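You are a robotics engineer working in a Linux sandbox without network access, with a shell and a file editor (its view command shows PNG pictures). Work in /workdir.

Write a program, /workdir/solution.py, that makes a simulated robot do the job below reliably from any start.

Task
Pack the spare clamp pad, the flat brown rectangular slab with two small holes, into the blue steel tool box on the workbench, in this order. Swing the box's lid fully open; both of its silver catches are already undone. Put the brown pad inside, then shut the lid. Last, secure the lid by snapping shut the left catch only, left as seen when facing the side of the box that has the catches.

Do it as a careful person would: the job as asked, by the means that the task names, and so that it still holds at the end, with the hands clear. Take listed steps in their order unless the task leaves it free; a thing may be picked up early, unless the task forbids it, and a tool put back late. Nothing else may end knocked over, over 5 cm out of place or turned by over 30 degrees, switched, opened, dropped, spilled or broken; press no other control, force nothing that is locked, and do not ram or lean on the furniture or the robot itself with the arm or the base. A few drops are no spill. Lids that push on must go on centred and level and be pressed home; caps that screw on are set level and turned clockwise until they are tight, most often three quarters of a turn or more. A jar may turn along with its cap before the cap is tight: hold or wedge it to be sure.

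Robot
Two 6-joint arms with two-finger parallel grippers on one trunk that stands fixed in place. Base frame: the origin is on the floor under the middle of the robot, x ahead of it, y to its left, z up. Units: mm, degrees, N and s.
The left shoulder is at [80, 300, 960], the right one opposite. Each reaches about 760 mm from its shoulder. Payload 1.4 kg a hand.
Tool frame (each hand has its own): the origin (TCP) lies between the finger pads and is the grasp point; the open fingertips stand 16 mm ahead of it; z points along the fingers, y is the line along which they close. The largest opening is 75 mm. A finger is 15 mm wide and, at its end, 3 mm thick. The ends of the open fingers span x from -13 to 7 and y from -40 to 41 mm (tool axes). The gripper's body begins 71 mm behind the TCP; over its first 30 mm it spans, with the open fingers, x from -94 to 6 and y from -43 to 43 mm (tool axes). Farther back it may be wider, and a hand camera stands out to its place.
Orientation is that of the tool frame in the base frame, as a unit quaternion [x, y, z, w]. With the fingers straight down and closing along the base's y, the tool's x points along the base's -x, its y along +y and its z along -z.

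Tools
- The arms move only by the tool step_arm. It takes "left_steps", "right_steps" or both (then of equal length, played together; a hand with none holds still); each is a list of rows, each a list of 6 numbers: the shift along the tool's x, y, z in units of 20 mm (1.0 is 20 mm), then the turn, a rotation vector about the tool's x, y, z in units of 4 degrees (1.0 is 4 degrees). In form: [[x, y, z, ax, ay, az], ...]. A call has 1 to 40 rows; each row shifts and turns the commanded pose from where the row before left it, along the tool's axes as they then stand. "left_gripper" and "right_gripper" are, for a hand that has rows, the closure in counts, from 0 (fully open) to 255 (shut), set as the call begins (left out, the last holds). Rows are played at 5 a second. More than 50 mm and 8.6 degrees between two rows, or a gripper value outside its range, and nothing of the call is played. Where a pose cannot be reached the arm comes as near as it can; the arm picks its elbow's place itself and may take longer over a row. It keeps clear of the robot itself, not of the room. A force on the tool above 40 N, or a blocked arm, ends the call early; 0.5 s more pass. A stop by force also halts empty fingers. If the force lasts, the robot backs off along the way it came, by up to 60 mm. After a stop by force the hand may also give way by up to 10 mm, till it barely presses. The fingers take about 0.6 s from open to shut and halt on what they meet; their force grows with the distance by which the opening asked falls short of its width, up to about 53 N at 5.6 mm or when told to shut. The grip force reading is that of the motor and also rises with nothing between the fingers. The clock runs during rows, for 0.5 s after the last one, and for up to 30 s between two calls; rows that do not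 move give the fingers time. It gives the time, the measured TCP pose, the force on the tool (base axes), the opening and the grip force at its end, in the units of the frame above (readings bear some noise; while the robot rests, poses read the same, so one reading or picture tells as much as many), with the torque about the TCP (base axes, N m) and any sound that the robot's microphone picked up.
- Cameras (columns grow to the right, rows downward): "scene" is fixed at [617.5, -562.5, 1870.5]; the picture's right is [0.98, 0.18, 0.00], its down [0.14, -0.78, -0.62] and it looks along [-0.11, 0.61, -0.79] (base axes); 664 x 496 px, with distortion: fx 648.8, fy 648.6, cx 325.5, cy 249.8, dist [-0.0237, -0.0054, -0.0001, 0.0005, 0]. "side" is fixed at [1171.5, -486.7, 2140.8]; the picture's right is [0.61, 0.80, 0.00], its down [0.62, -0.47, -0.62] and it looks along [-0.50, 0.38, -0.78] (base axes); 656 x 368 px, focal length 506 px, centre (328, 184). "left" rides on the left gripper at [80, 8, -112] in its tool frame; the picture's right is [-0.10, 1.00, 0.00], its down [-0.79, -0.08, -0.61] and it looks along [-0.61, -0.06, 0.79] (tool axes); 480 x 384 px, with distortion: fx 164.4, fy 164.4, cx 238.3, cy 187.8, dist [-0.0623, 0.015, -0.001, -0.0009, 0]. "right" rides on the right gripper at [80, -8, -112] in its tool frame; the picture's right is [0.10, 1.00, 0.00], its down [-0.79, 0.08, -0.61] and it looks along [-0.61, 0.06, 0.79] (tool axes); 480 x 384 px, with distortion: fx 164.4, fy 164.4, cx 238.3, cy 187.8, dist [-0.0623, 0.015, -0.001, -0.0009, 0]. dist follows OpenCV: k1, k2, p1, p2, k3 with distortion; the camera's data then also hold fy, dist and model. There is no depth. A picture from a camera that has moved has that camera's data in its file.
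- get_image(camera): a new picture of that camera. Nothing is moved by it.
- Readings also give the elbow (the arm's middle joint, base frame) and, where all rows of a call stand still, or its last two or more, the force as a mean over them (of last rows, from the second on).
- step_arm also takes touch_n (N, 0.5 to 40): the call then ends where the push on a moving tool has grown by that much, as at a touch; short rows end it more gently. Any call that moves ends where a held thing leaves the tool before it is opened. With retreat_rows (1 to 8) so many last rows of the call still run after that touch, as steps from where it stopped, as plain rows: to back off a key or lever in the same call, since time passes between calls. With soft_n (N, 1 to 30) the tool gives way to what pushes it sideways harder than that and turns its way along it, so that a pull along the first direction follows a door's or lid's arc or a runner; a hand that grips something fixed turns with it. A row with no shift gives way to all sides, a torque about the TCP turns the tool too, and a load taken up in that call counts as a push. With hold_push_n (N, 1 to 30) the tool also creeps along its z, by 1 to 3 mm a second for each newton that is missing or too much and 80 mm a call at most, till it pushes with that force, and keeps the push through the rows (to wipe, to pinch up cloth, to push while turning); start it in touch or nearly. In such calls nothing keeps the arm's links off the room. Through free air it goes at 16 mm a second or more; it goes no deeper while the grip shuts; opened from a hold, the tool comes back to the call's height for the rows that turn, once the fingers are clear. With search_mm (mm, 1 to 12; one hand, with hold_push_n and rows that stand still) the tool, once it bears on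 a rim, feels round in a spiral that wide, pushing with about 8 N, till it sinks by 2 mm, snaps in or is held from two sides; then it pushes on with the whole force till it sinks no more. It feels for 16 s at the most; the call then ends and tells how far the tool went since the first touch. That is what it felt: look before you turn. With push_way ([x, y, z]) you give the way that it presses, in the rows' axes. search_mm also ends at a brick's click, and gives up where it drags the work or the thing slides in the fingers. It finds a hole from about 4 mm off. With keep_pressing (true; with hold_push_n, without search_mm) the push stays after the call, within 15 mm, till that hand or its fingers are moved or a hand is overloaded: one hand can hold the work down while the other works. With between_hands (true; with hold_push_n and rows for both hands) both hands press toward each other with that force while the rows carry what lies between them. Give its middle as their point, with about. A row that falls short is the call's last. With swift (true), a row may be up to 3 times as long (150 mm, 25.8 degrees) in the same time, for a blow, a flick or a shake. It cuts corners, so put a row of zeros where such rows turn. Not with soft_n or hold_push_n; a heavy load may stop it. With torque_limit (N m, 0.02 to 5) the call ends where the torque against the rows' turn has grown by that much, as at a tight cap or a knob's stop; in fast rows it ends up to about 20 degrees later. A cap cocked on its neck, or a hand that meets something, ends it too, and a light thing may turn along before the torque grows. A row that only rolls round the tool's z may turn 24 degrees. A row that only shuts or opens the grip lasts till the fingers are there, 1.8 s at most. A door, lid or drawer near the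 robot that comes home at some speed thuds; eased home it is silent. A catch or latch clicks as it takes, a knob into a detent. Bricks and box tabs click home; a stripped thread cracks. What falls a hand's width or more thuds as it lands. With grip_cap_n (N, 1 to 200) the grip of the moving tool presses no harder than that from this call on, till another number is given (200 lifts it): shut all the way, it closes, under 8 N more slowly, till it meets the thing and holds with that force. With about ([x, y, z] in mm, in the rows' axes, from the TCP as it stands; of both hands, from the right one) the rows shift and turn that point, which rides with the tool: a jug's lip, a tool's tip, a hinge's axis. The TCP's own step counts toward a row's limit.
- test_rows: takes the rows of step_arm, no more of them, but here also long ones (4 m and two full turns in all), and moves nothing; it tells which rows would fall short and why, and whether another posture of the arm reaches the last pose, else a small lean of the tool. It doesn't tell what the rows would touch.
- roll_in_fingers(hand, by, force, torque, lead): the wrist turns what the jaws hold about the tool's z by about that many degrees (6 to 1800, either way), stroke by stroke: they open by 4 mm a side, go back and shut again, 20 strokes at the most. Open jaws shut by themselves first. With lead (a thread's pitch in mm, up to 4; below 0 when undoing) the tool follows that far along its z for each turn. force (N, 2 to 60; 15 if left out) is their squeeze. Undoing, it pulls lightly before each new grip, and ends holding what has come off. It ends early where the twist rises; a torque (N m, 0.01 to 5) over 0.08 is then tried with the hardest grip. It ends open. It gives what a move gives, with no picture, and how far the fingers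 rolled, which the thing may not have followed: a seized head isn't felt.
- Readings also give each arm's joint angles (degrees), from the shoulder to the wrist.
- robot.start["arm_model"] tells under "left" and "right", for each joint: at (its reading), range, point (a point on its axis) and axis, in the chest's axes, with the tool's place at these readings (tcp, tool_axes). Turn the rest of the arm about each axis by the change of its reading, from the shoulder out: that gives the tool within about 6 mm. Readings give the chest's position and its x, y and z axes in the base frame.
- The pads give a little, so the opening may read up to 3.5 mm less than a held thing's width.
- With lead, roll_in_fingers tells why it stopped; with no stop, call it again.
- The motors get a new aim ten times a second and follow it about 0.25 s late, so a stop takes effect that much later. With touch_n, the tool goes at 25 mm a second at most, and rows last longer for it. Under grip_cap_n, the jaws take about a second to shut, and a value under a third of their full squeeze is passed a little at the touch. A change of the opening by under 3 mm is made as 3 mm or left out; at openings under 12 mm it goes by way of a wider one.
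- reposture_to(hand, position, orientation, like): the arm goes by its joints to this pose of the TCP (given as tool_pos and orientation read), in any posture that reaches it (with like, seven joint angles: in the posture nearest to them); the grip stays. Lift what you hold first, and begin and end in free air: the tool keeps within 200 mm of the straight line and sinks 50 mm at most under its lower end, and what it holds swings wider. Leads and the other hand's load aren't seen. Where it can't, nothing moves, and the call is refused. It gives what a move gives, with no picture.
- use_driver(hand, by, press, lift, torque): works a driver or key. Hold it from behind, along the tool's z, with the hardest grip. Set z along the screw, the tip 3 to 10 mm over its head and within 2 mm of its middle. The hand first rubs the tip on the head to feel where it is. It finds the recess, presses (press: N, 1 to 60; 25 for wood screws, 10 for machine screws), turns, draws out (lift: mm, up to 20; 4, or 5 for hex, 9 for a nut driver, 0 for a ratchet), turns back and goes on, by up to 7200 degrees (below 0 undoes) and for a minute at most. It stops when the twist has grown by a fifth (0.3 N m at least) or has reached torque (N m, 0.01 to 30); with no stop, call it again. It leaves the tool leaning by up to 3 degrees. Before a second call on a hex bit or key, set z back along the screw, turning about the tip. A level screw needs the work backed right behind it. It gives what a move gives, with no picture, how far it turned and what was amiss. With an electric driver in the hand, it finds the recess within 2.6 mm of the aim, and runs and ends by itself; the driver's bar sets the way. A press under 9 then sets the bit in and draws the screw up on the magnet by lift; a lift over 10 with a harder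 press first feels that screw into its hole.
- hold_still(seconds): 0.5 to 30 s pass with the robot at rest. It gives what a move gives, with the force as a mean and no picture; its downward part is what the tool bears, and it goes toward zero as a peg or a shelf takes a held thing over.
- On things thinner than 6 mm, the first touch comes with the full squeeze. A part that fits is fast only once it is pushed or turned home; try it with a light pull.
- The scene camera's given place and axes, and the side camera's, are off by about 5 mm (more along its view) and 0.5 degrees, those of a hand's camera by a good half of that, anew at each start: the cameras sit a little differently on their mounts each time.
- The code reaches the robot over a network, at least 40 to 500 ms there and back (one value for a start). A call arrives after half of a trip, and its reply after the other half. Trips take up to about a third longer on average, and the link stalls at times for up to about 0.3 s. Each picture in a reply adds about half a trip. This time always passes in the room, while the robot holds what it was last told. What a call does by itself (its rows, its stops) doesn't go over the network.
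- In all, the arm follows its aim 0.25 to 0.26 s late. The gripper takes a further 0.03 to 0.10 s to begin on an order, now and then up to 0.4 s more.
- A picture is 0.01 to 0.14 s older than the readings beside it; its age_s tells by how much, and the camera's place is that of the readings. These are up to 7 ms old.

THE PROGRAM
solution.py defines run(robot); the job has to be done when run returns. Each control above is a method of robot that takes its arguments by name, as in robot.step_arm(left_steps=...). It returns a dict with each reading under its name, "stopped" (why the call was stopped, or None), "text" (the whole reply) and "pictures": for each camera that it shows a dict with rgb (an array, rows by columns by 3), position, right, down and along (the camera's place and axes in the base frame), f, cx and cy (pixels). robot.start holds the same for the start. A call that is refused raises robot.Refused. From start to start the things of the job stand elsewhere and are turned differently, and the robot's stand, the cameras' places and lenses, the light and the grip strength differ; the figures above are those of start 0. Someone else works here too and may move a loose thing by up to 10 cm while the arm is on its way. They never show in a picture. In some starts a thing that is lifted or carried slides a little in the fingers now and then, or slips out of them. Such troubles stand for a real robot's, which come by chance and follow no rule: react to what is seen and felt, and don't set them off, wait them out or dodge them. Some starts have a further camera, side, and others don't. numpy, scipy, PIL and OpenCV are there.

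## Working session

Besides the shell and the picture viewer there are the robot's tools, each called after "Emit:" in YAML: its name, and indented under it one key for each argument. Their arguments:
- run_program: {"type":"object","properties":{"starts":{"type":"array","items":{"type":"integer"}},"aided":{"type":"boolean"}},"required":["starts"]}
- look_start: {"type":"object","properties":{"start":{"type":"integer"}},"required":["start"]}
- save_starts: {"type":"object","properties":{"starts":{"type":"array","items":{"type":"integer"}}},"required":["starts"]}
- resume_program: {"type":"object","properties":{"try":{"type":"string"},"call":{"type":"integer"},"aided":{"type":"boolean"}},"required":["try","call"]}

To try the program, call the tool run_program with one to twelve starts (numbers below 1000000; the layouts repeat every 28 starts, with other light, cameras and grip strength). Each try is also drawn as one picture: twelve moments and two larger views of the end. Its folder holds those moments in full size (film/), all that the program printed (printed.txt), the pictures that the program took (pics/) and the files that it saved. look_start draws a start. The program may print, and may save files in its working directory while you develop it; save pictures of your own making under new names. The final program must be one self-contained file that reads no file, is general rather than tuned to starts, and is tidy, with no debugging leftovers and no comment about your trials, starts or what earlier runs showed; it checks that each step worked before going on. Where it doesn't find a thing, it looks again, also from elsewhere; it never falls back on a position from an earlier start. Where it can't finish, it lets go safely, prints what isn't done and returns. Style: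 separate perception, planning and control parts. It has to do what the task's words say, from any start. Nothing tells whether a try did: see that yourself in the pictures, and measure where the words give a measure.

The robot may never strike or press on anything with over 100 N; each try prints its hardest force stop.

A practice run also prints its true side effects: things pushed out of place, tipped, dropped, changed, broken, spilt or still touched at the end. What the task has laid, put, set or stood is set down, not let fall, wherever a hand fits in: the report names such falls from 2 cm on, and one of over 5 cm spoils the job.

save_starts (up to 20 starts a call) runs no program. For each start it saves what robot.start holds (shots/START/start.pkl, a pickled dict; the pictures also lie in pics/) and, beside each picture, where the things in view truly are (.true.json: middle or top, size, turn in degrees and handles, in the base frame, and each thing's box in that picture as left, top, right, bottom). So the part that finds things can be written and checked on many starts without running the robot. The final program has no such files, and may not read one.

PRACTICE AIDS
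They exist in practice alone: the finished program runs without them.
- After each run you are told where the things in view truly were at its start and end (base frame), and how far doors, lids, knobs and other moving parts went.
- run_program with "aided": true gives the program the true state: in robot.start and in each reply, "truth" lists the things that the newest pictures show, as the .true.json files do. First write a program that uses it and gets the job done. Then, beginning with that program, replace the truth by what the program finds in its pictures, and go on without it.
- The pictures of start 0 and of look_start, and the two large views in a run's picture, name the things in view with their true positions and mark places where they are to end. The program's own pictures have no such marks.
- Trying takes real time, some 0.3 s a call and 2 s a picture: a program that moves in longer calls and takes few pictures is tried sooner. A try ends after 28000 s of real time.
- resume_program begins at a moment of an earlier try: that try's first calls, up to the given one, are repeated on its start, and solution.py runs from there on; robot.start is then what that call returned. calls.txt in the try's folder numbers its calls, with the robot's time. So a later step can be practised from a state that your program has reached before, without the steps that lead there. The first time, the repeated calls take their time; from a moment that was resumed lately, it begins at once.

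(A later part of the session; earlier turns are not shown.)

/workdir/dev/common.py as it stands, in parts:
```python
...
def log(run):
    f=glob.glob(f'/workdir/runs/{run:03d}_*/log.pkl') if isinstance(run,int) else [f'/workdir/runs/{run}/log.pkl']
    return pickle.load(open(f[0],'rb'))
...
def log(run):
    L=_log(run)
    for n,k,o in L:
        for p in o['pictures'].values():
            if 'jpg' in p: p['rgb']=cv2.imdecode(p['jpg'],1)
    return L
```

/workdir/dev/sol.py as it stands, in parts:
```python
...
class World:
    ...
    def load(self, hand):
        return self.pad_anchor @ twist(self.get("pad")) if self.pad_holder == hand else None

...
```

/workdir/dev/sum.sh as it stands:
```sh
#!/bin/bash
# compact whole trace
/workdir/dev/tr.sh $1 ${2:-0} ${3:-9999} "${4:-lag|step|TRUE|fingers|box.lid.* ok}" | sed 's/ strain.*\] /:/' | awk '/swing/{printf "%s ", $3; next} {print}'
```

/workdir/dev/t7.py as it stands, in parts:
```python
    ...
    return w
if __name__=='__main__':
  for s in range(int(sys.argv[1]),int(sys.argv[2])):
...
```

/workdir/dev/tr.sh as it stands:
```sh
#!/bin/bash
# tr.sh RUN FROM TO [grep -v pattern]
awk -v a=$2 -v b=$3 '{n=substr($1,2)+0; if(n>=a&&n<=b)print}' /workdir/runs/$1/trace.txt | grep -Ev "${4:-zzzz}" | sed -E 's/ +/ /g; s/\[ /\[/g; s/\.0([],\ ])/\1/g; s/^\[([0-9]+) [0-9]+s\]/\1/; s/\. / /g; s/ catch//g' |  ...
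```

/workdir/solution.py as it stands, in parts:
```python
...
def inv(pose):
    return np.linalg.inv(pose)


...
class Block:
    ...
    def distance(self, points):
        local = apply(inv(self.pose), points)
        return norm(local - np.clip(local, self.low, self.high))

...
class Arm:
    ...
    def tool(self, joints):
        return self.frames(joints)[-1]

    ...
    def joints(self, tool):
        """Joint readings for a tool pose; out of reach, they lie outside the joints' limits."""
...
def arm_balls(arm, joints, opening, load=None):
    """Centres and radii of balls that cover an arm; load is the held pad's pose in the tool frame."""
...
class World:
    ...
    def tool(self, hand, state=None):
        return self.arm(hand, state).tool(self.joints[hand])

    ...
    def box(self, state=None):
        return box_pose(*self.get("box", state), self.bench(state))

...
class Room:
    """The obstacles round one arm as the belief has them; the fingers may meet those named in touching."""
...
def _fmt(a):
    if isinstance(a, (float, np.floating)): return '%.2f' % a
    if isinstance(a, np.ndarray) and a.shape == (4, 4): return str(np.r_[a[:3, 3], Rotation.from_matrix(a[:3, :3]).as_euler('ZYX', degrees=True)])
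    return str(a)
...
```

Emit:
run_program:
  starts: [59,61,64,65,66,72]

```text
start 59: the program ran to its end; ended at 285 s after 116 calls; force stops 0; side effects: none; picture: runs/017_start59/film.png
truly, at the start (base frame, mm): tool box lid middle [655.0, 38.0, 1051.0], turned to -0.0 degrees (shut 0.0, open 100.0); spare clamp pad middle [622.0, -179.0, 909.0], turned -136.0 degrees; tool box middle [655.0, 41.0, 962.0], turned 0.0 degrees; tool box left catch middle [514.0, -65.0, 984.0], turned to 80.0 degrees (shut 0.0, open 80.0); washer middle [540.0, -360.0, 901.0], turned -90.0 degrees; washer middle [540.0, -395.0, 901.0], turned -90.0 degrees; washer middle [575.0, -360.0, 901.0], turned -90.0 degrees; washer middle [540.0, -430.0, 901.0], turned -90.0 degrees; washer middle [575.0, -395.0, 901.0], turned -90.0 degrees; right workbench drawer middle [648.0, -249.0, 778.0], slid to 0.0 (shut 0.0, open 415.0); marker pen middle [670.0, 400.0, 909.0], turned -82.0 degrees; left workbench drawer middle [648.0, 409.0, 778.0], slid to 0.0 (shut 0.0, open 415.0); bolt middle [720.0, -360.0, 909.0], turned -98.0 degrees; bolt middle [752.0, -360.0, 909.0], turned -92.0 degrees; parts scale tare button middle [574.0, 625.0, 919.0], slid to -0.0 (shut 0.0, open 2.0); sponge middle [780.0, 280.0, 916.0]
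truly, at the end (base frame, mm): tool box lid middle [655.0, 38.0, 1051.0], turned to -0.0 degrees (shut 0.0, open 100.0); spare clamp pad middle [599.0, 49.0, 912.0], turned -149.0 degrees; tool box middle [655.0, 42.0, 962.0], turned 0.0 degrees; tool box left catch middle [535.0, -65.0, 1019.0], turned to 0.0 degrees (shut 0.0, open 80.0); washer middle [540.0, -395.0, 901.0], turned -90.0 degrees; washer middle [540.0, -430.0, 901.0], turned -90.0 degrees; washer middle [540.0, -360.0, 901.0], turned -90.0 degrees; washer middle [575.0, -395.0, 901.0], turned -90.0 degrees; washer middle [575.0, -360.0, 901.0], turned -90.0 degrees; parts scale tare button middle [574.0, 625.0, 919.0], slid to -0.0 (shut 0.0, open 2.0); marker pen middle [670.0, 400.0, 909.0], turned -82.0 degrees; measuring jug middle [700.0, -520.0, 972.0], turned 110.0 degrees; bolt middle [720.0, -360.0, 909.0], turned -98.0 degrees
truly, parts that move: tool box lid turns from 0 (shut) to 100 (open) degrees: -0 at the start, -0 to 100 on the way, -0 at the end; tool box left catch turns from 0 (shut) to 80 (open) degrees: 80 at the start, -0 to 80 on the way, 0 at the end; right workbench drawer slides from 0 (shut) to 415 (open) mm: 0 at the start, 0 to 0 on the way, 0 at the end; left workbench drawer slides from 0 (shut) to 415 (open) mm: 0 at the start, 0 to 0 on the way, 0 at the end; parts scale tare button slides from 0 (shut) to 2 (open) mm: -0 at the start, -0 to -0 on the way, -0 at the end; tool box right catch turns from 0 (shut) to 80 (open) degrees: 80 at the start, 80 to 80 on the way, 80 at the end
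Done.

start 61: the program ran to its end; ended at 288 s after 113 calls; force stops 0; side effects: none; picture: runs/017_start61/film.png
truly, at the start (base frame, mm): tool box lid middle [605.0, 88.0, 1051.0], turned to -0.0 degrees (shut 0.0, open 100.0); spare clamp pad middle [495.0, -129.0, 909.0], turned 122.0 degrees; tool box middle [605.0, 91.0, 962.0], turned 0.0 degrees; tool box left catch middle [464.0, -15.0, 984.0], turned to 80.0 degrees (shut 0.0, open 80.0); washer middle [490.0, -310.0, 901.0], turned -90.0 degrees; washer middle [490.0, -345.0, 901.0], turned -90.0 degrees; washer middle [490.0, -380.0, 901.0], turned -90.0 degrees; washer middle [525.0, -310.0, 901.0], turned -90.0 degrees; washer middle [525.0, -345.0, 901.0], turned -90.0 degrees; right workbench drawer middle [598.0, -199.0, 778.0], slid to 0.0 (shut 0.0, open 415.0); marker pen middle [620.0, 450.0, 909.0], turned -82.0 degrees; left workbench drawer middle [598.0, 459.0, 778.0], slid to 0.0 (shut 0.0, open 415.0); bolt middle [670.0, -310.0, 909.0], turned -98.0 degrees; bolt middle [702.0, -310.0, 909.0], turned -92.0 degrees; measuring jug middle [650.0, -470.0, 972.0], turned 110.0 degrees; sponge middle [730.0, 330.0, 916.0]
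truly, at the end (base frame, mm): tool box lid middle [605.0, 88.0, 1051.0], turned to -0.0 degrees (shut 0.0, open 100.0); spare clamp pad middle [561.0, 84.0, 912.0], turned -160.0 degrees; tool box middle [605.0, 92.0, 962.0], turned 0.0 degrees; tool box left catch middle [485.0, -15.0, 1019.0], turned to 0.0 degrees (shut 0.0, open 80.0); washer middle [490.0, -380.0, 901.0], turned -90.0 degrees; washer middle [490.0, -345.0, 901.0], turned -90.0 degrees; washer middle [490.0, -310.0, 901.0], turned -90.0 degrees; washer middle [525.0, -345.0, 901.0], turned -90.0 degrees; washer middle [525.0, -310.0, 901.0], turned -90.0 degrees; marker pen middle [620.0, 450.0, 909.0], turned -82.0 degrees; measuring jug middle [650.0, -470.0, 972.0], turned 110.0 degrees; parts scale tare button middle [524.0, 675.0, 919.0], slid to -0.0 (shut 0.0, open 2.0); bolt middle [670.0, -310.0, 909.0], turned -98.0 degrees; left workbench drawer middle [598.0, 459.0, 778.0], slid to 0.0 (shut 0.0, open 415.0); bolt middle [702.0, -310.0, 909.0], turned -92.0 degrees; sponge middle [730.0, 330.0, 916.0]
truly, parts that move: tool box lid turns from 0 (shut) to 100 (open) degrees: -0 at the start, -0 to 100 on the way, -0 at the end; tool box left catch turns from 0 (shut) to 80 (open) degrees: 80 at the start, -0 to 80 on the way, 0 at the end; right workbench drawer slides from 0 (shut) to 415 (open) mm: 0 at the start, 0 to 0 on the way, 0 at the end; left workbench drawer slides from 0 (shut) to 415 (open) mm: 0 at the start, 0 to 0 on the way, 0 at the end; parts scale tare button slides from 0 (shut) to 2 (open) mm: -0 at the start, -0 to -0 on the way, -0 at the end; tool box right catch turns from 0 (shut) to 80 (open) degrees: 80 at the start, 80 to 80 on the way, 80 at the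 end
Done.

start 64: the program ran to its end; ended at 386 s after 147 calls; force stops 0; side effects: none; picture: runs/017_start64/film.png
truly, at the start (base frame, mm): tool box lid middle [655.0, 138.0, 1051.0], turned to -0.0 degrees (shut 0.0, open 100.0); spare clamp pad middle [608.0, -66.0, 909.0], turned -159.0 degrees; tool box middle [655.0, 141.0, 962.0], turned 0.0 degrees; tool box left catch middle [514.0, 35.0, 984.0], turned to 80.0 degrees (shut 0.0, open 80.0); washer middle [540.0, -295.0, 901.0], turned -90.0 degrees; washer middle [540.0, -330.0, 901.0], turned -90.0 degrees; washer middle [540.0, -260.0, 901.0], turned -90.0 degrees; washer middle [575.0, -295.0, 901.0], turned -90.0 degrees; washer middle [575.0, -260.0, 901.0], turned -90.0 degrees; right workbench drawer middle [648.0, -149.0, 778.0], slid to 0.0 (shut 0.0, open 415.0); bolt middle [720.0, -260.0, 909.0], turned -98.0 degrees; measuring jug middle [700.0, -420.0, 972.0], turned 110.0 degrees; bolt middle [752.0, -260.0, 909.0], turned -92.0 degrees; bolt middle [784.0, -260.0, 909.0], turned -86.0 degrees; left workbench drawer middle [648.0, 509.0, 778.0], slid to 0.0 (shut 0.0, open 415.0); marker pen middle [670.0, 500.0, 909.0], turned -82.0 degrees
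truly, at the end (base frame, mm): tool box lid middle [655.0, 138.0, 1051.0], turned to -0.0 degrees (shut 0.0, open 100.0); spare clamp pad middle [678.0, 135.0, 912.0], turned 169.0 degrees; tool box middle [655.0, 142.0, 962.0], turned 0.0 degrees; tool box left catch middle [535.0, 35.0, 1019.0], turned to 0.0 degrees (shut 0.0, open 80.0); washer middle [540.0, -330.0, 901.0], turned -90.0 degrees; washer middle [540.0, -295.0, 901.0], turned -90.0 degrees; washer middle [540.0, -260.0, 901.0], turned -90.0 degrees; washer middle [575.0, -295.0, 901.0], turned -90.0 degrees; washer middle [575.0, -260.0, 901.0], turned -90.0 degrees; measuring jug middle [700.0, -420.0, 972.0], turned 110.0 degrees; marker pen middle [670.0, 500.0, 909.0], turned -82.0 degrees
truly, parts that move: tool box lid turns from 0 (shut) to 100 (open) degrees: -0 at the start, -0 to 100 on the way, -0 at the end; tool box left catch turns from 0 (shut) to 80 (open) degrees: 80 at the start, -0 to 80 on the way, 0 at the end; right workbench drawer slides from 0 (shut) to 415 (open) mm: 0 at the start, 0 to 0 on the way, 0 at the end; left workbench drawer slides from 0 (shut) to 415 (open) mm: 0 at the start, 0 to 0 on the way, 0 at the end; parts scale tare button slides from 0 (shut) to 2 (open) mm: -0 at the start, -0 to -0 on the way, -0 at the end; tool box right catch turns from 0 (shut) to 80 (open) degrees: 80 at the start, 80 to 80 on the way, 80 at the end
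Setback: the pad has slipped out of the fingers
Done.

start 65: the program ran to its end; ended at 297 s after 131 calls; force stops 0; side effects: none; picture: runs/017_start65/film.png
truly, at the start (base frame, mm): tool box lid middle [655.0, 38.0, 1051.0], turned to -0.0 degrees (shut 0.0, open 100.0); spare clamp pad middle [518.0, -153.0, 909.0], turned -113.0 degrees; tool box middle [655.0, 41.0, 962.0], turned 0.0 degrees; tool box left catch middle [514.0, -65.0, 984.0], turned to 80.0 degrees (shut 0.0, open 80.0); washer middle [540.0, -360.0, 901.0], turned -90.0 degrees; washer middle [540.0, -395.0, 901.0], turned -90.0 degrees; washer middle [575.0, -360.0, 901.0], turned -90.0 degrees; washer middle [540.0, -430.0, 901.0], turned -90.0 degrees; washer middle [575.0, -395.0, 901.0], turned -90.0 degrees; right workbench drawer middle [648.0, -249.0, 778.0], slid to 0.0 (shut 0.0, open 415.0); marker pen middle [670.0, 400.0, 909.0], turned -82.0 degrees; left workbench drawer middle [648.0, 409.0, 778.0], slid to 0.0 (shut 0.0, open 415.0); bolt middle [720.0, -360.0, 909.0], turned -98.0 degrees; bolt middle [752.0, -360.0, 909.0], turned -92.0 degrees; sponge middle [780.0, 280.0, 916.0]; measuring jug middle [700.0, -520.0, 972.0], turned 110.0 degrees
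truly, at the end (base frame, mm): tool box lid middle [655.0, 38.0, 1051.0], turned to -0.0 degrees (shut 0.0, open 100.0); spare clamp pad middle [692.0, 32.0, 912.0], turned 173.0 degrees; tool box middle [655.0, 42.0, 962.0], turned 0.0 degrees; tool box left catch middle [535.0, -65.0, 1019.0], turned to 0.0 degrees (shut 0.0, open 80.0); washer middle [540.0, -395.0, 901.0], turned -90.0 degrees; washer middle [540.0, -430.0, 901.0], turned -90.0 degrees; washer middle [540.0, -360.0, 901.0], turned -90.0 degrees; washer middle [575.0, -395.0, 901.0], turned -90.0 degrees; washer middle [575.0, -360.0, 901.0], turned -90.0 degrees; marker pen middle [670.0, 400.0, 909.0], turned -82.0 degrees; measuring jug middle [700.0, -520.0, 972.0], turned 110.0 degrees; bolt middle [720.0, -360.0, 909.0], turned -98.0 degrees; left workbench drawer middle [648.0, 409.0, 778.0], slid to 0.0 (shut 0.0, open 415.0)
truly, parts that move: tool box lid turns from 0 (shut) to 100 (open) degrees: -0 at the start, -0 to 100 on the way, -0 at the end; tool box left catch turns from 0 (shut) to 80 (open) degrees: 80 at the start, -0 to 80 on the way, 0 at the end; right workbench drawer slides from 0 (shut) to 415 (open) mm: 0 at the start, 0 to 0 on the way, 0 at the end; left workbench drawer slides from 0 (shut) to 415 (open) mm: 0 at the start, 0 to 0 on the way, 0 at the end; parts scale tare button slides from 0 (shut) to 2 (open) mm: -0 at the start, -0 to -0 on the way, -0 at the end; tool box right catch turns from 0 (shut) to 80 (open) degrees: 80 at the start, 80 to 80 on the way, 80 at the end
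Done.

start 66: the program ran to its end; ended at 331 s after 144 calls; force stops 1, the hardest at 40 N; side effects: none; picture: runs/017_start66/film.png
truly, at the start (base frame, mm): tool box lid middle [605.0, 88.0, 1051.0], turned to -0.0 degrees (shut 0.0, open 100.0); spare clamp pad middle [520.0, -228.0, 909.0], turned 118.0 degrees; tool box middle [605.0, 91.0, 962.0], turned 0.0 degrees; tool box left catch middle [464.0, -15.0, 984.0], turned to 80.0 degrees (shut 0.0, open 80.0); washer middle [490.0, -310.0, 901.0], turned -90.0 degrees; washer middle [490.0, -345.0, 901.0], turned -90.0 degrees; washer middle [490.0, -380.0, 901.0], turned -90.0 degrees; washer middle [525.0, -310.0, 901.0], turned -90.0 degrees; washer middle [525.0, -345.0, 901.0], turned -90.0 degrees; right workbench drawer middle [598.0, -199.0, 778.0], slid to 0.0 (shut 0.0, open 415.0); marker pen middle [620.0, 450.0, 909.0], turned -82.0 degrees; left workbench drawer middle [598.0, 459.0, 778.0], slid to 0.0 (shut 0.0, open 415.0); bolt middle [670.0, -310.0, 909.0], turned -98.0 degrees; bolt middle [702.0, -310.0, 909.0], turned -92.0 degrees; measuring jug middle [650.0, -470.0, 972.0], turned 110.0 degrees; sponge middle [730.0, 330.0, 916.0]
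truly, at the end (base frame, mm): tool box lid middle [605.0, 88.0, 1051.0], turned to -0.0 degrees (shut 0.0, open 100.0); spare clamp pad middle [593.0, 96.0, 912.0], turned -159.0 degrees; tool box middle [605.0, 92.0, 962.0], turned 0.0 degrees; tool box left catch middle [485.0, -15.0, 1019.0], turned to 0.0 degrees (shut 0.0, open 80.0); washer middle [490.0, -380.0, 901.0], turned -90.0 degrees; washer middle [490.0, -345.0, 901.0], turned -90.0 degrees; washer middle [490.0, -310.0, 901.0], turned -90.0 degrees; washer middle [525.0, -345.0, 901.0], turned -90.0 degrees; washer middle [525.0, -310.0, 901.0], turned -90.0 degrees; marker pen middle [620.0, 450.0, 909.0], turned -82.0 degrees; measuring jug middle [650.0, -470.0, 972.0], turned 110.0 degrees; bolt middle [670.0, -310.0, 909.0], turned -98.0 degrees; left workbench drawer middle [598.0, 459.0, 778.0], slid to 0.0 (shut 0.0, open 415.0); bolt middle [702.0, -310.0, 909.0], turned -92.0 degrees; inspection stamp middle [730.0, 530.0, 939.0], turned -90.0 degrees
truly, parts that move: tool box lid turns from 0 (shut) to 100 (open) degrees: -0 at the start, -0 to 100 on the way, -0 at the end; tool box left catch turns from 0 (shut) to 80 (open) degrees: 80 at the start, -0 to 80 on the way, 0 at the end; right workbench drawer slides from 0 (shut) to 415 (open) mm: 0 at the start, 0 to 0 on the way, 0 at the end; left workbench drawer slides from 0 (shut) to 415 (open) mm: 0 at the start, 0 to 0 on the way, 0 at the end; parts scale tare button slides from 0 (shut) to 2 (open) mm: -0 at the start, -0 to -0 on the way, -0 at the end; tool box right catch turns from 0 (shut) to 80 (open) degrees: 80 at the start, 80 to 80 on the way, 80 at the end
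Setback: the pad didn't come down
Done.

start 72: the program ran to its end; ended at 259 s after 112 calls; force stops 0; side effects: none; picture: runs/017_start72/film.png
truly, at the start (base frame, mm): tool box lid middle [605.0, 38.0, 1051.0], turned to -0.0 degrees (shut 0.0, open 100.0); spare clamp pad middle [458.0, -248.0, 909.0], turned 129.0 degrees; tool box middle [605.0, 41.0, 962.0], turned 0.0 degrees; tool box left catch middle [464.0, -65.0, 984.0], turned to 80.0 degrees (shut 0.0, open 80.0); washer middle [490.0, -360.0, 901.0], turned -90.0 degrees; washer middle [490.0, -395.0, 901.0], turned -90.0 degrees; washer middle [490.0, -430.0, 901.0], turned -90.0 degrees; washer middle [525.0, -360.0, 901.0], turned -90.0 degrees; washer middle [525.0, -395.0, 901.0], turned -90.0 degrees; right workbench drawer middle [598.0, -249.0, 778.0], slid to 0.0 (shut 0.0, open 415.0); left workbench drawer middle [598.0, 409.0, 778.0], slid to 0.0 (shut 0.0, open 415.0); marker pen middle [620.0, 400.0, 909.0], turned -82.0 degrees; bolt middle [670.0, -360.0, 909.0], turned -98.0 degrees; parts scale tare button middle [524.0, 625.0, 919.0], slid to -0.0 (shut 0.0, open 2.0); bolt middle [702.0, -360.0, 909.0], turned -92.0 degrees; measuring jug middle [650.0, -520.0, 972.0], turned 110.0 degrees
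truly, at the end (base frame, mm): tool box lid middle [605.0, 38.0, 1051.0], turned to -0.0 degrees (shut 0.0, open 100.0); spare clamp pad middle [601.0, 53.0, 912.0], turned -159.0 degrees; tool box middle [605.0, 42.0, 962.0], turned 0.0 degrees; tool box left catch middle [485.0, -65.0, 1019.0], turned to 0.0 degrees (shut 0.0, open 80.0); washer middle [490.0, -395.0, 901.0], turned -90.0 degrees; washer middle [490.0, -430.0, 901.0], turned -90.0 degrees; washer middle [490.0, -360.0, 901.0], turned -90.0 degrees; washer middle [525.0, -395.0, 901.0], turned -90.0 degrees; washer middle [525.0, -360.0, 901.0], turned -90.0 degrees; marker pen middle [620.0, 400.0, 909.0], turned -82.0 degrees; parts scale tare button middle [524.0, 625.0, 919.0], slid to -0.0 (shut 0.0, open 2.0); measuring jug middle [650.0, -520.0, 972.0], turned 110.0 degrees; bolt middle [670.0, -360.0, 909.0], turned -98.0 degrees; bolt middle [702.0, -360.0, 909.0], turned -92.0 degrees; left workbench drawer middle [598.0, 409.0, 778.0], slid to 0.0 (shut 0.0, open 415.0); parts scale middle [610.0, 680.0, 909.0], turned -90.0 degrees
truly, parts that move: tool box lid turns from 0 (shut) to 100 (open) degrees: -0 at the start, -0 to 100 on the way, -0 at the end; tool box left catch turns from 0 (shut) to 80 (open) degrees: 80 at the start, -0 to 80 on the way, 0 at the end; right workbench drawer slides from 0 (shut) to 415 (open) mm: 0 at the start, 0 to 0 on the way, 0 at the end; left workbench drawer slides from 0 (shut) to 415 (open) mm: 0 at the start, 0 to 0 on the way, 0 at the end; parts scale tare button slides from 0 (shut) to 2 (open) mm: -0 at the start, -0 to -0 on the way, -0 at the end; tool box right catch turns from 0 (shut) to 80 (open) degrees: 80 at the start, 80 to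 80 on the way, 80 at the end
Done.
```

```bash
cd /workdir && grep -H NOTE runs/017*/trace.txt | cut -c1-250; dev/sum.sh 017_start66 0 9999 'lag|step|TRUE|fingers|box.lid.* ok|silver|scores' | cut -c1-220
```

```text
runs/017_start64/trace.txt:[49 136s] NOTE stopped in row 9 (right hand): the held thing left the tool; the commanded pose is now the measured one ['stopped in row 9 (right hand): the held thing left the tool; the commanded pose is now the measured on
runs/017_start65/trace.txt:[106 242s] NOTE None ['heard: thud']
runs/017_start66/trace.txt:[63 151s] NOTE stopped in row 2 (right hand): the force on the tool passed its limit at 40 N (the readings are from after the stop); the commanded pose is now the measured one ['stopped in row 2 (right hand): the force on t
0 STEP find the tool box
9 pad candidate scene 513.57 -225.92 120.00 0.98
9 fit scene pad 68/68 chi 0.08 ok pad [513.9 -224.6 910.8 118.6 -0 -0 ]
9 STEP open the lid
24.50:6.10 36.75:6.58 55.00:4.97 72.00:2.27 88.00:0.77 92.75:0.62 97.75:0.27 101.50:0.60 36 fit scene box+lid 35/142 chi 2.30 REJECTED box [604.8 157.5 -5 -0 ] lid 102.27 bench 901.93
36 STEP put the pad inside
37 fit scene pad 68/68 chi 0.00 ok pad [514.1 -224.9 910.6 118.6 -0 -0 ]
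37 stow costs [0 0 0 0 0 0 0 0 0 0.] [8 9 8 8 8 15 15 16 16 16.]
37 MOVE stow right [0 0 8.5 -0 47 180 ] pad [514.1 -224.9 910.6 118.6 -0 -0 ]
39 fit right pad 133/133 chi 1.89 ok pad [514.7 -224.7 911 118.7 -0 0 ]
41 fit right pad 118/118 chi 0.64 ok pad [514.9 -224.7 911.1 118.7 -0 0 ]
45 fit right pad 85/90 chi 0.04 ok pad [514 -223.6 950 118.6 0.3 -4.5] slid [0.6 -0.1 0.2 -0.1 -0 -0.1]
45 stowing 8.88 [-15.1 3 16.6 -157.5 4.3 0.2]
47 fit right pad 86/90 chi 0.09 ok pad [550.8 78.7 1164.7 -157.9 25 -5.8] slid [0.6 -0.2 0.1 -0.1 -0 0 ]
47 stowing 8.81 [-18.4 10.3 16.6 -154.5 4.3 -0.3]
54 SETBACK the pad didn't come down
63 NOTE stopped in row 2 (right hand): the force on the tool passed its limit at 40 N (the readings are from after the stop); the commanded pose is no
66 fit scene box+lid 39/145 chi 2.43 REJECTED box [603.8 151.8 -4.8 -0 ] lid 101.76 bench 901.95
67 fit scene pad 68/68 chi 0.22 ok pad [517.9 -221.8 910.9 118.8 -0 -0 ]
67 MOVE stow right [0 0 8.5 -0 47 180 ] pad [517.9 -221.8 910.9 118.8 -0 -0 ]
69 fit right pad 125/125 chi 0.17 ok pad [518.1 -221.5 910.9 118.7 0 0 ]
71 fit right pad 115/115 chi 0.36 ok pad [518.4 -223 910.9 118.6 -0 0 ]
76 fit right pad 89/91 chi 0.06 ok pad [517.2 -223 949.5 118.5 -0 -4.3] slid [-1 -0.1 0.3 -0 -0.1 -0.1]
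76 stowing 8.90 [-13.1 -0.7 17.4 -160 4.2 -1.8]
78 fit right pad 89/91 chi 0.01 ok pad [552.3 73.4 1165.4 -160.9 24.4 -8.7] slid [-1.1 -0.1 0.2 -0 -0.1 -0.1]
78 stowing 9.04 [-15.2 -0.2 16.9 -159.1 3.9 -1.5]
86 fit right pad 69/70 chi 7.28 ok pad [585.6 99.3 913.4 -158.3 0 -0 ]
86 STEP shut the lid
87.50:1.58 70.00:1.51 52.25:0.58 34.75:0.99 21.50:0.96 18.75:0.58 18.75:1.50 19.00:2.90 19.75:3.49 19.75:4.06 20.00:4.50 18.50:3.29 13.75:2.44 8.75:1.80 4.75:2.11 120 STEP snap the left
87.25:0.90 82.50:1.67 77.00:2.39 67.75:2.22 54.25:1.72 46.25:1.20 35.75:1.72 26.00:1.96 16.00:1.51 10.25:0.70 4.25:0.26 4.00:2.14 4.50:5.75 143 right -2.00 0.44 4887
143 STEP take the hands away
144 cpu 26.36
```

```bash
cd /workdir && dev/tr.sh 017_start66 44 86 'fit' | cut -c1-220; cd dev; python3 - <<'E'
import pickle,numpy as np
np.set_printoptions(precision=1,suppress=True,linewidth=200)
L=pickle.load(open('../runs/017_start66/log.pkl','rb'))
for i in list(range(48,66))+list(range(79,86)):
    n,k,o=L[i]; print(i,n,np.array(o['right_joint angles']),o['right_wrist_force'])
E
```

```text
44 step right 8 [513.5 -223.8 956.6 113.9 47.4 173.5] F [1.5 0 -4.1] open 61.80
44 lag [10 -33 -42 -1 12 -13.] [0 -185 9 -83 20 -18.]
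45 stowing 8.88 [-15.1 3 16.6 -157.5 4.3 0.2]
46 step right 27 [548.5 76.8 1170.8 -171.4 71.6 163.3] F [-5.4 -4.6 -6.9] open 61.80
46 lag [25 33 -42 -35 -33 -13.] [-46 156 -156 -41 -35 65.]
47 stowing 8.81 [-18.4 10.3 16.6 -154.5 4.3 -0.3]
48 step right 17 [581.3 112.2 994.3 -156.3 57.7 176.8] F [-1.9 -2.5 -0.8] open 61.50
48 lag [25 33 -42 35 -33 13.] [-33 -339 669 -299 1 16.]
49 step right 6 [579.9 106.9 955.8 -155.2 53.6 178.4] F [1.6 1.2 0.7] open 61.50
49 lag [-25 7 42 -35 -29 13.] [-3 -171 318 -236 22 4.]
50 step right 4 [579.6 106.2 942.8 -154.9 53 178.8] F [6 6.2 -0.5] open 61.50
50 lag [-25 -33 42 -35 33 13.] [-3 -118 -44 12 12 7.]
51 step right 5 [580.2 106.1 955.2 -155.6 54.2 178.2] F [2.2 2.9 -4.1] open 61.50
51 lag [-25 -33 -42 14 33 13.] [-0 9 -88 56 1 -5.]
52 step right 9 [582.3 107 939.9 -155.3 53.6 178.8] F [0.3 0.1 0.6] open 61.50
52 lag [-24 33 30 -35 33 -7.] [0 128 50 24 -14 -1.]
53 step right 7 [583.7 107.9 939 -155.2 53.9 178.9] F [-6.2 -5.3 1.6] open 61.50
53 lag [-24 33 42 35 -10 -9.] [-2 103 53 80 -26 11.]
54 step right 7 [583.8 108.8 938.3 -155.1 53.6 178.9] F [2.9 3.8 8.2] open 61.50
54 lag [-25 33 42 35 -33 13.] [-4 15 225 -29 -16 10.]
54 SETBACK the pad didn't come down
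55 step right 8 [583.1 107.8 941.9 -155.2 53.6 178.7] F [2.2 2.3 -0.8] open 61.50
55 lag [-25 33 42 35 -33 13.] [8 29 32 -66 20 -3.]
56 step right 8 [580.5 107.1 997.9 -157.3 58.2 176 ] F [9.2 8.5 0.5] open 61.50
56 lag [-17 -33 -42 35 -13 10.] [-4 76 -149 61 3 -10.]
57 step right 35 [515.1 -217.7 968.4 110 45.7 167.8] F [-1.8 -1 -1.3] open 61.50
57 lag [25 33 42 35 33 -13.] [-10 206 -177 176 201 -51.]
58 step right 6 [513.7 -225.4 938.5 115.9 47.3 176.5] F [-3.3 -0.6 -2.5] open 61.50
58 lag [-16 33 -42 35 33 -13.] [10 -1 -34 -39 15 -25.]
59 step right 4 [517.8 -223.2 939.6 115.8 47.7 176 ] F [-2.2 -1.8 -1.7] open 61.50
59 lag [23 31 -42 -35 33 -13.] [-6 -61 71 -22 -11 5.]
60 step right 8 [519.5 -224.8 928.8 117.4 48.2 177.9] F [-1.2 -1.5 4.1] open 61.50
60 lag [1 33 42 -35 -11 9.] [2 108 121 -23 -64 60.]
61 step right 6 [519.7 -226 925.4 117.5 48.6 178.2] F [2.6 1.8 9.6] open 61.50
61 lag [7 33 42 -35 -33 13.] [2 79 75 25 -113 47.]
62 step right 6 [519.5 -225.6 924.7 117.4 49.2 178.1] F [2.5 2 10.9] open 61.50
62 lag [13 33 42 35 -33 13.] [-22 81 33 62 -172 27.]
63 NOTE stopped in row 2 (right hand): the force on the tool passed its limit at 40 N (the readings are from after the stop); the commanded pose is no
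63 step right 4 [516 -226 918.9 118.5 49.1 179.3] F [0.4 1.4 0.4] open 75.00
64 step right 12 [522.4 -223.5 1016.6 104 51.3 159 ] F [-0.2 -0.2 -1.6] open 75.00
64 lag [13 -33 -42 35 -33 13.] [-57 257 76 191 -209 168.]
65 step right 17 [331.4 -395 1105 176.4 42 175.3] F [0.5 0.7 1.1] open 75.00
65 lag [-25 33 42 35 -33 -13.] [89 171 -92 70 142 26.]
67 MOVE stow right [0 0 8.5 -0 47 180 ] pad [517.9 -221.8 910.9 118.8 -0 -0 ]
68 step right 17 [517.9 -217.4 983 109.6 46.8 167.2] F [-5.2 -4.4 -2.6] open 75.00
68 lag [25 33 -42 -27 33 13.] [-28 49 -16 6 54 -45.]
70 step right 6 [517.9 -220.7 949 114.6 47.3 174.5] F [-8.7 -4.8 -2.4] open 75.00
70 lag [-25 33 -42 35 33 -13.] [-7 7 -30 -18 2 -24.]
72 step right 4 [520.8 -221.4 949.6 114.6 47.5 174.2] F [-4.9 -2.1 -2.4] open 75.00
72 lag [-25 31 -42 -35 30 -13.] [-8 -23 21 11 -6 20.]
73 step right 7 [516.9 -224.7 918 118.8 47.1 -179.6] F [-3.4 -2.2 0.3] open 75.00
73 lag [-25 33 35 7 5 13.] [9 21 -68 25 -13 2.]
74 step right 4 [517.9 -225 918 118.7 47.1 -179.7] F [-4.8 -1.1 -0.6] open 61.50
75 step right 8 [516.9 -223.8 956.3 113.9 47 173.7] F [2.6 1.6 -3.4] open 61.50
75 lag [-16 -33 -42 32 -8 13.] [2 -182 -5 -61 54 0.]
76 stowing 8.90 [-13.1 -0.7 17.4 -160 4.2 -1.8]
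77 step right 26 [550.4 71.6 1171.8 -179.8 70.3 156.1] F [-0.6 -0.2 0.1] open 61.50
77 lag [25 33 -42 -35 -33 -13.] [-43 102 -22 -152 -41 49.]
78 stowing 9.04 [-15.2 -0.2 16.9 -159.1 3.9 -1.5]
79 step right 22 [582.9 98.4 981.9 -162.3 55.2 174.9] F [-8 -5.9 -3.3] open 61.50
79 lag [25 33 10 35 -33 -13.] [-30 -410 654 -410 -5 6.]
80 step right 5 [584.6 97.4 959.7 -161.8 54.3 175.5] F [4 4.9 -0.6] open 61.50
80 lag [-25 -33 42 -35 -33 10.] [-12 -26 37 34 15 15.]
81 step right 10 [585.7 96.9 929.6 -160.6 52.1 177.2] F [-7.2 -5.9 -1.3] open 61.50
81 lag [-25 33 42 -35 27 13.] [-10 -42 201 -57 -7 20.]
82 step right 5 [585.8 96.7 930.3 -161.1 52.5 176.8] F [4.3 4.7 2.7] open 61.50
82 lag [-25 -33 42 -35 6 13.] [-8 49 14 82 -8 7.]
83 step right 5 [585.3 96.4 929.1 -160.9 52.2 177 ] F [-6.8 -3.9 0.5] open 61.50
83 lag [-25 33 42 35 -18 13.] [-8 32 37 47 -5 11.]
84 step right 4 [585 97.2 930.1 -160.7 52.4 176.9] F [1.9 1.7 0.8] open 74.70
85 step right 14 [584 96.9 1038.4 -167.3 62.1 169 ] F [0.7 0.2 -1.8] open 74.70
85 lag [-25 -33 -42 35 -18 13.] [8 61 -60 159 12 3.]
86 STEP shut the lid
48 step_arm [ 40.8  61.2   0.   25.6  35.5 102.7   7.3] [-1.9, -2.5, -0.8]
49 step_arm [ 40.5  61.9   0.   30.4  34.  102.6   7.5] [1.6, 1.2, 0.7]
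50 step_arm [ 40.5  61.5   0.   33.9  31.7 102.7   7.5] [6.0, 6.2, -0.5]
51 step_arm [ 40.5  60.3   0.   34.1  31.4 102.8   7.5] [2.2, 2.9, -4.1]
52 step_arm [ 40.5  61.7   0.   34.4  30.3 103.    7.5] [0.3, 0.1, 0.6]
53 step_arm [ 40.5  62.3   0.   33.7  30.2 103.    7.4] [-6.2, -5.3, 1.6]
54 step_arm [ 40.5  62.9   0.   32.5  31.  102.9   7.4] [2.9, 3.8, 8.2]
55 step_arm [ 40.4  62.7   0.   32.1  31.7 102.7   7.4] [2.2, 2.3, -0.8]
56 step_arm [ 40.4  56.7   0.   34.1  30.8 102.6   7.5] [9.2, 8.5, 0.5]
57 step_arm [ 21.5  30.2   0.   74.7  58.5 136.5  77.3] [-1.8, -1.0, -1.3]
58 step_arm [ 21.3  35.2   0.   73.2  60.6 138.3  77. ] [-3.3, -0.6, -2.5]
59 step_arm [ 21.5  35.9   0.   72.1  60.7 138.7  76.9] [-2.2, -1.8, -1.7]
60 step_arm [ 21.4  37.2   0.   72.5  59.6 139.1  76.3] [-1.2, -1.5, 4.1]
61 step_arm [ 21.4  37.5   0.   72.9  59.1 139.6  76.3] [2.6, 1.8, 9.6]
62 step_arm [ 21.7  37.6   0.   73.2  58.9 140.2  76.6] [2.5, 2.0, 10.9]
63 step_arm [ 21.7  37.6   0.   74.4  58.4 140.1  76.4] [0.4, 1.4, 0.4]
64 step_arm [ 22.3  25.9   0.   73.8  56.4 142.3  74.9] [-0.2, -0.2, -1.6]
65 step_arm [-26.7 -16.3   0.   96.   61.8  72.3 -20.6] [0.5, 0.7, 1.1]
79 step_arm [ 40.1  61.2   0.   26.7  37.1 104.8  10.9] [-8.0, -5.9, -3.3]
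80 step_arm [ 39.9  60.2   0.   33.3  32.4 104.6  10.8] [4.0, 4.9, -0.6]
81 step_arm [ 39.9  63.2   0.   32.9  32.4 104.8  10.8] [-7.2, -5.9, -1.3]
82 step_arm [ 39.9  62.1   0.   35.1  30.8 104.8  10.9] [4.3, 4.7, 2.7]
83 step_arm [ 39.9  62.4   0.   34.6  31.2 104.7  10.9] [-6.8, -3.9, 0.5]
84 step_arm [ 40.   62.4   0.   34.5  31.2 104.8  10.8] [1.9, 1.7, 0.8]
85 step_arm [ 39.9  52.6   0.   35.5  29.3 104.6  10.8] [0.7, 0.2, -1.8]
```

```bash
cd /workdir && ls runs/017_start66/film runs/017_start66/pics | head -60; sed -n 1,60p dev/show.py; ls dev; grep -n "STEP\|^\[36 " runs/017_start66/trace.txt | cut -c1-200; sed -n 48,58p runs/017_start66/calls.txt | cut -c1-150
```

```text
runs/017_start66/film:
00_0s.png
01_12s.png
02_44s.png
03_62s.png
04_86s.png
05_102s.png
06_141s.png
07_158s.png
08_190s.png
09_236s.png
10_288s.png
11_331s.png

runs/017_start66/pics:
000_left.json
000_left.png
000_right.json
000_right.png
000_scene.json
000_scene.png
000_side.json
000_side.png
004_scene.json
004_scene.png
005_left.json
005_left.png
007_left.json
007_left.png
008_right.json
008_right.png
011_right.json
011_right.png
014_right.json
014_right.png
024_left.json
024_left.png
048_scene.json
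048_scene.png
049_scene.json
049_scene.png
052_right.json
052_right.png
054_right.json
054_right.png
059_right.json
059_right.png
062_right.json
062_right.png
086_scene.json
086_scene.png
087_scene.json
087_scene.png
089_right.json
089_right.png
091_right.json
091_right.png
097_right.json
097_right.png
100_right.json
# show.py RUN call... [-k scale] [-c cols] [-f]: pictures with fit overlay
import sys; from common import *
a=sys.argv[1:]; k=1.0; cols=3; over='-n' not in a; crop=None
a=[x for x in a if x!='-n']
if '-k' in a: i=a.index('-k'); k=float(a[i+1]); del a[i:i+2]
if '-c' in a: i=a.index('-c'); cols=int(a[i+1]); del a[i:i+2]
if '-z' in a: i=a.index('-z'); crop=list(map(int,a[i+1].split(','))); del a[i:i+2]
L=log(a[0]); F=pickle.load(open(f'/workdir/runs/{a[0]}/fits.pkl','rb')); ims=[]
for i in map(int,a[1:]):
    for c,p in L[i][2]['pictures'].items():
        im=cv2.resize(p['rgb'],None,fx=k,fy=k,interpolation=cv2.INTER_CUBIC)
        for f in F:
            if f[0]==i and over:
                for q,g in zip(f[3],f[4]): cv2.circle(im,tuple(np.round((q+.5)*k-.5).astype(int)),1,((0,255,0) if f[5] else (255,255,0)) if g else (255,0,0),-1)
        if crop: im=im[int(crop[1]*k):int(crop[3]*k),int(crop[0]*k):int(crop[2]*k)].copy()
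        cv2.putText(im,f'{i} {c}',(4,14),0,.5,(255,255,0),1); ims.append(im)
save('/workdir/view/z.png',grid(ims,min(cols,len(ims))))
calib.pkl
common.py
kin.py
names.py
p1.py
p2.py
probe_head.py
show.py
sol.py
sum.sh
t1.py
t10.py
t11.py
t12.py
t13.py
t14.py
t15.py
t16.py
t2.py
t3.py
t4.py
t5.py
t6.py
t7.py
t8.py
t9.py
tr.sh
vis.py
1:[0 0s] STEP find the tool box
41:[9 17s] STEP open the lid
98:[36 86s] fit scene box+lid 183/198 chi 0.39 ok box [598.6  95.3   0.3  -0. ] lid 99.87 bench 901.52
99:[36 86s] fit scene box+lid 35/142 chi 2.30 REJECTED box [604.8 157.5  -5.   -0. ] lid 102.27 bench 901.93
100:[36 86s] STEP put the pad inside
195:[86 199s] STEP shut the lid
275:[120 288s] STEP snap the left catch
334:[143 326s] STEP take the hands away
48 116.7 s step_arm
49 118.5 s step_arm
50 119.9 s step_arm
51 121.5 s step_arm
52 123.9 s step_arm
53 125.9 s step_arm
54 127.9 s step_arm
55 130.2 s step_arm
56 132.4 s step_arm
57 141.1 s step_arm
58 142.9 s step_arm
```

```bash
cd /workdir && cat dev/common.py; cat > dev/replay.py <<'E'
# replay(RUN, upto): runs that run's solution.py against its log; returns module and the Rig at call upto
import pickle, importlib.util, sys, cv2, numpy as np, os, gc
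class Stop(BaseException): pass
def replay(run, upto, each=None):
    L=pickle.load(open(f'/workdir/runs/{run}/log.pkl','rb'))
    pics=sorted(f for f in os.listdir(f'/workdir/runs/{run}/pics') if f.endswith('.png') and not f.startswith('000'))
    it=iter(pics)
    for i,(n,k,o) in enumerate(L):
        for c,p in o['pictures'].items():
            f=f'000_{c}.png' if i==0 else next(it); assert c in f,(i,c,f)
            p['rgb']=cv2.imread(f'/workdir/runs/{run}/pics/{f}')[:,:,::-1].copy()
    spec=importlib.util.spec_from_file_location('S',f'/workdir/runs/{run}/solution.py'); S=importlib.util.module_from_spec(spec); spec.loader.exec_module(S)
    rigs=[]; R0=S.Rig
    class Rig(R0):
        def __init__(s,r): rigs.append(s); super().__init__(r)
    S.Rig=Rig
    class Fake:
        start=L[0][2]; i=0
        class Refused(Exception): pass
        def __getattr__(s,n):
            def g(**k):
                if each: each(s.i,S,rigs[0],L)
                if s.i>=upto: raise Stop
                s.i+=1; assert L[s.i][0]==n,(s.i,n); return L[s.i][2]
            return g
    try: S._run(Fake())
    except Stop: pass
    return S,rigs[0],L
def nearest(S,w,hand,n=4):
    room=S.Room(w,hand); c,r=S.arm_balls(room.arm,w.joints[hand],room.opening,room.load)
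    names=['finger']*S.FINGER_COUNT+['hand']*len(S.HAND_BALLS)+['wrist']*len(S.WRIST_BALLS)+['forearm']*len(S.FOREARM_BALLS)+['pad']*99
    out=[]
    for g in dict.fromkeys(names[:len(r)]):
        idx=np.array([i for i in range(len(r)) if names[i]==g])
        out.append(min((round((b.distance(c[idx])-r[idx]).min(),1),g,int((b.distance(c[idx])-r[idx]).argmin()),k,j) for k,bs in room.parts.items() for j,b in enumerate(bs)))
    return [(float(a),)+tuple(b) for a,*b in out]
if __name__=='__main__':
    run,hand,a,b=sys.argv[1],sys.argv[2],int(sys.argv[3]),int(sys.argv[4])
    def each(i,S,rig,L):
        if i>=a: print(i,S._fmt(S.inv(rig.world.box())@rig.world.tool(hand)),*[' '.join(map(str,x))+';' for x in nearest(S,rig.world,hand)])
    replay(run,b,each)
E
cd dev; python3 replay.py 017_start66 right 48 84 | awk '$1<56||$1>78'
```

```text
import pickle, json, glob, numpy as np, cv2
def load(s):
    d=pickle.load(open(f'/workdir/shots/{s}/start.pkl','rb'))
    T={}
    for f in sorted(glob.glob(f'/workdir/shots/{s}/pics/*.true.json')):
        for t in json.load(open(f))['things']:
            T.setdefault(t['name'],t)
    return d,T
def save(path,rgb): cv2.imwrite(path,cv2.cvtColor(np.ascontiguousarray(rgb),cv2.COLOR_RGB2BGR))
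def grid(ims,cols):
    h=max(i.shape[0] for i in ims); w=max(i.shape[1] for i in ims)
    rows=(len(ims)+cols-1)//cols
    G=np.zeros((rows*h,cols*w,3),np.uint8)
    for k,i in enumerate(ims):
        G[k//cols*h:k//cols*h+i.shape[0],k%cols*w:k%cols*w+i.shape[1]]=i
    return G
def log(run):
    f=glob.glob(f'/workdir/runs/{run:03d}_*/log.pkl') if isinstance(run,int) else [f'/workdir/runs/{run}/log.pkl']
    return pickle.load(open(f[0],'rb'))
def pics(run):
    out=[];last=None
    for i,(n,k,o) in enumerate(log(run)):
        if 'left_tool_pos' in o: last=o
        for c,p in o['pictures'].items(): out.append((i,c,p,last,o.get('truth')))
    return out
_log=log
def log(run):
    L=_log(run)
    for n,k,o in L:
        for p in o['pictures'].values():
            if 'jpg' in p: p['rgb']=cv2.imdecode(p['jpg'],1)
    return L
48 [ -17.5   16.8   92.3 -156.5   57.6  176.9] 35.3 finger 51 body 0; 12.2 hand 21 body 2; 78.6 wrist 2 body 0; 89.4 forearm 6 body 0; 20.1 pad 0 body 1;
49 [ -19.    11.5   53.9 -155.4   53.6  178.6] 31.5 finger 51 body 0; 10.3 hand 21 body 2; 52.7 wrist 2 body 0; 66.3 forearm 6 body 0; 25.5 pad 0 body 1;
50 [ -19.3   10.7   40.9 -155.2   53.   179. ] 26.0 finger 1 bench 0; 10.0 hand 21 body 2; 42.4 wrist 2 body 0; 56.3 forearm 7 body 0; 18.4 pad 17 bench 0;
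51 [ -18.6   10.6   53.3 -155.8   54.2  178.3] 30.5 finger 51 body 0; 10.4 hand 21 body 2; 50.1 wrist 2 body 0; 64.5 forearm 7 body 0; 26.5 pad 0 body 1;
52 [ -16.6   11.5   38.  -155.5   53.5  178.9] 23.1 finger 1 bench 0; 12.3 hand 20 body 0; 39.0 wrist 2 body 0; 52.0 forearm 7 body 0; 15.0 pad 17 bench 0;
53 [ -15.2   12.4   37.1 -155.4   53.9  179. ] 22.2 finger 1 bench 0; 13.2 hand 20 body 0; 37.7 wrist 2 body 0; 50.2 forearm 7 body 0; 13.8 pad 17 bench 0;
Setback: the pad didn't come down
54 [ -15.1   13.2   36.4 -155.3   53.6  179. ] 21.5 finger 1 bench 0; 13.9 hand 20 body 0; 38.2 wrist 2 body 0; 50.5 forearm 7 body 0; 13.4 pad 17 bench 0;
55 [ -15.7   12.3   40.  -155.4   53.5  178.8] 25.1 finger 1 bench 0; 12.8 hand 20 body 0; 40.9 wrist 2 body 0; 54.0 forearm 7 body 0; 17.0 pad 17 bench 0;
79 [ -15.9    3.9   80.1 -162.4   55.2  175.1] 24.2 finger 51 body 0; 9.6 hand 21 body 2; 71.6 wrist 2 body 0; 85.4 forearm 6 body 0; 36.3 pad 0 body 1;
80 [ -14.2    2.9   58.  -162.    54.3  175.6] 23.4 finger 51 body 0; 11.3 hand 21 body 2; 52.7 wrist 2 body 0; 68.4 forearm 7 body 0; 33.2 pad 17 bench 0;
81 [ -13.1    2.3   27.8 -160.8   52.1  177.3] 12.2 finger 1 bench 0; 12.3 hand 21 body 2; 31.9 wrist 2 body 0; 46.0 forearm 7 body 0; 5.5 pad 17 bench 0;
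82 [ -13.     2.1   28.5 -161.2   52.5  176.9] 12.8 finger 1 bench 0; 12.3 hand 21 body 2; 31.2 wrist 2 body 0; 45.3 forearm 7 body 0; 5.7 pad 17 bench 0;
83 [ -13.5    1.8   27.3 -161.    52.2  177.1] 11.7 finger 1 bench 0; 11.8 hand 21 body 2; 30.8 wrist 2 body 0; 45.0 forearm 7 body 0; 4.8 pad 17 bench 0;
84 [ -13.8    2.6   28.3 -160.9   52.4  177.1] 5.7 finger 1 pad 0; 11.7 hand 21 body 2; 31.5 wrist 2 body 0; 45.5 forearm 7 body 0;
```

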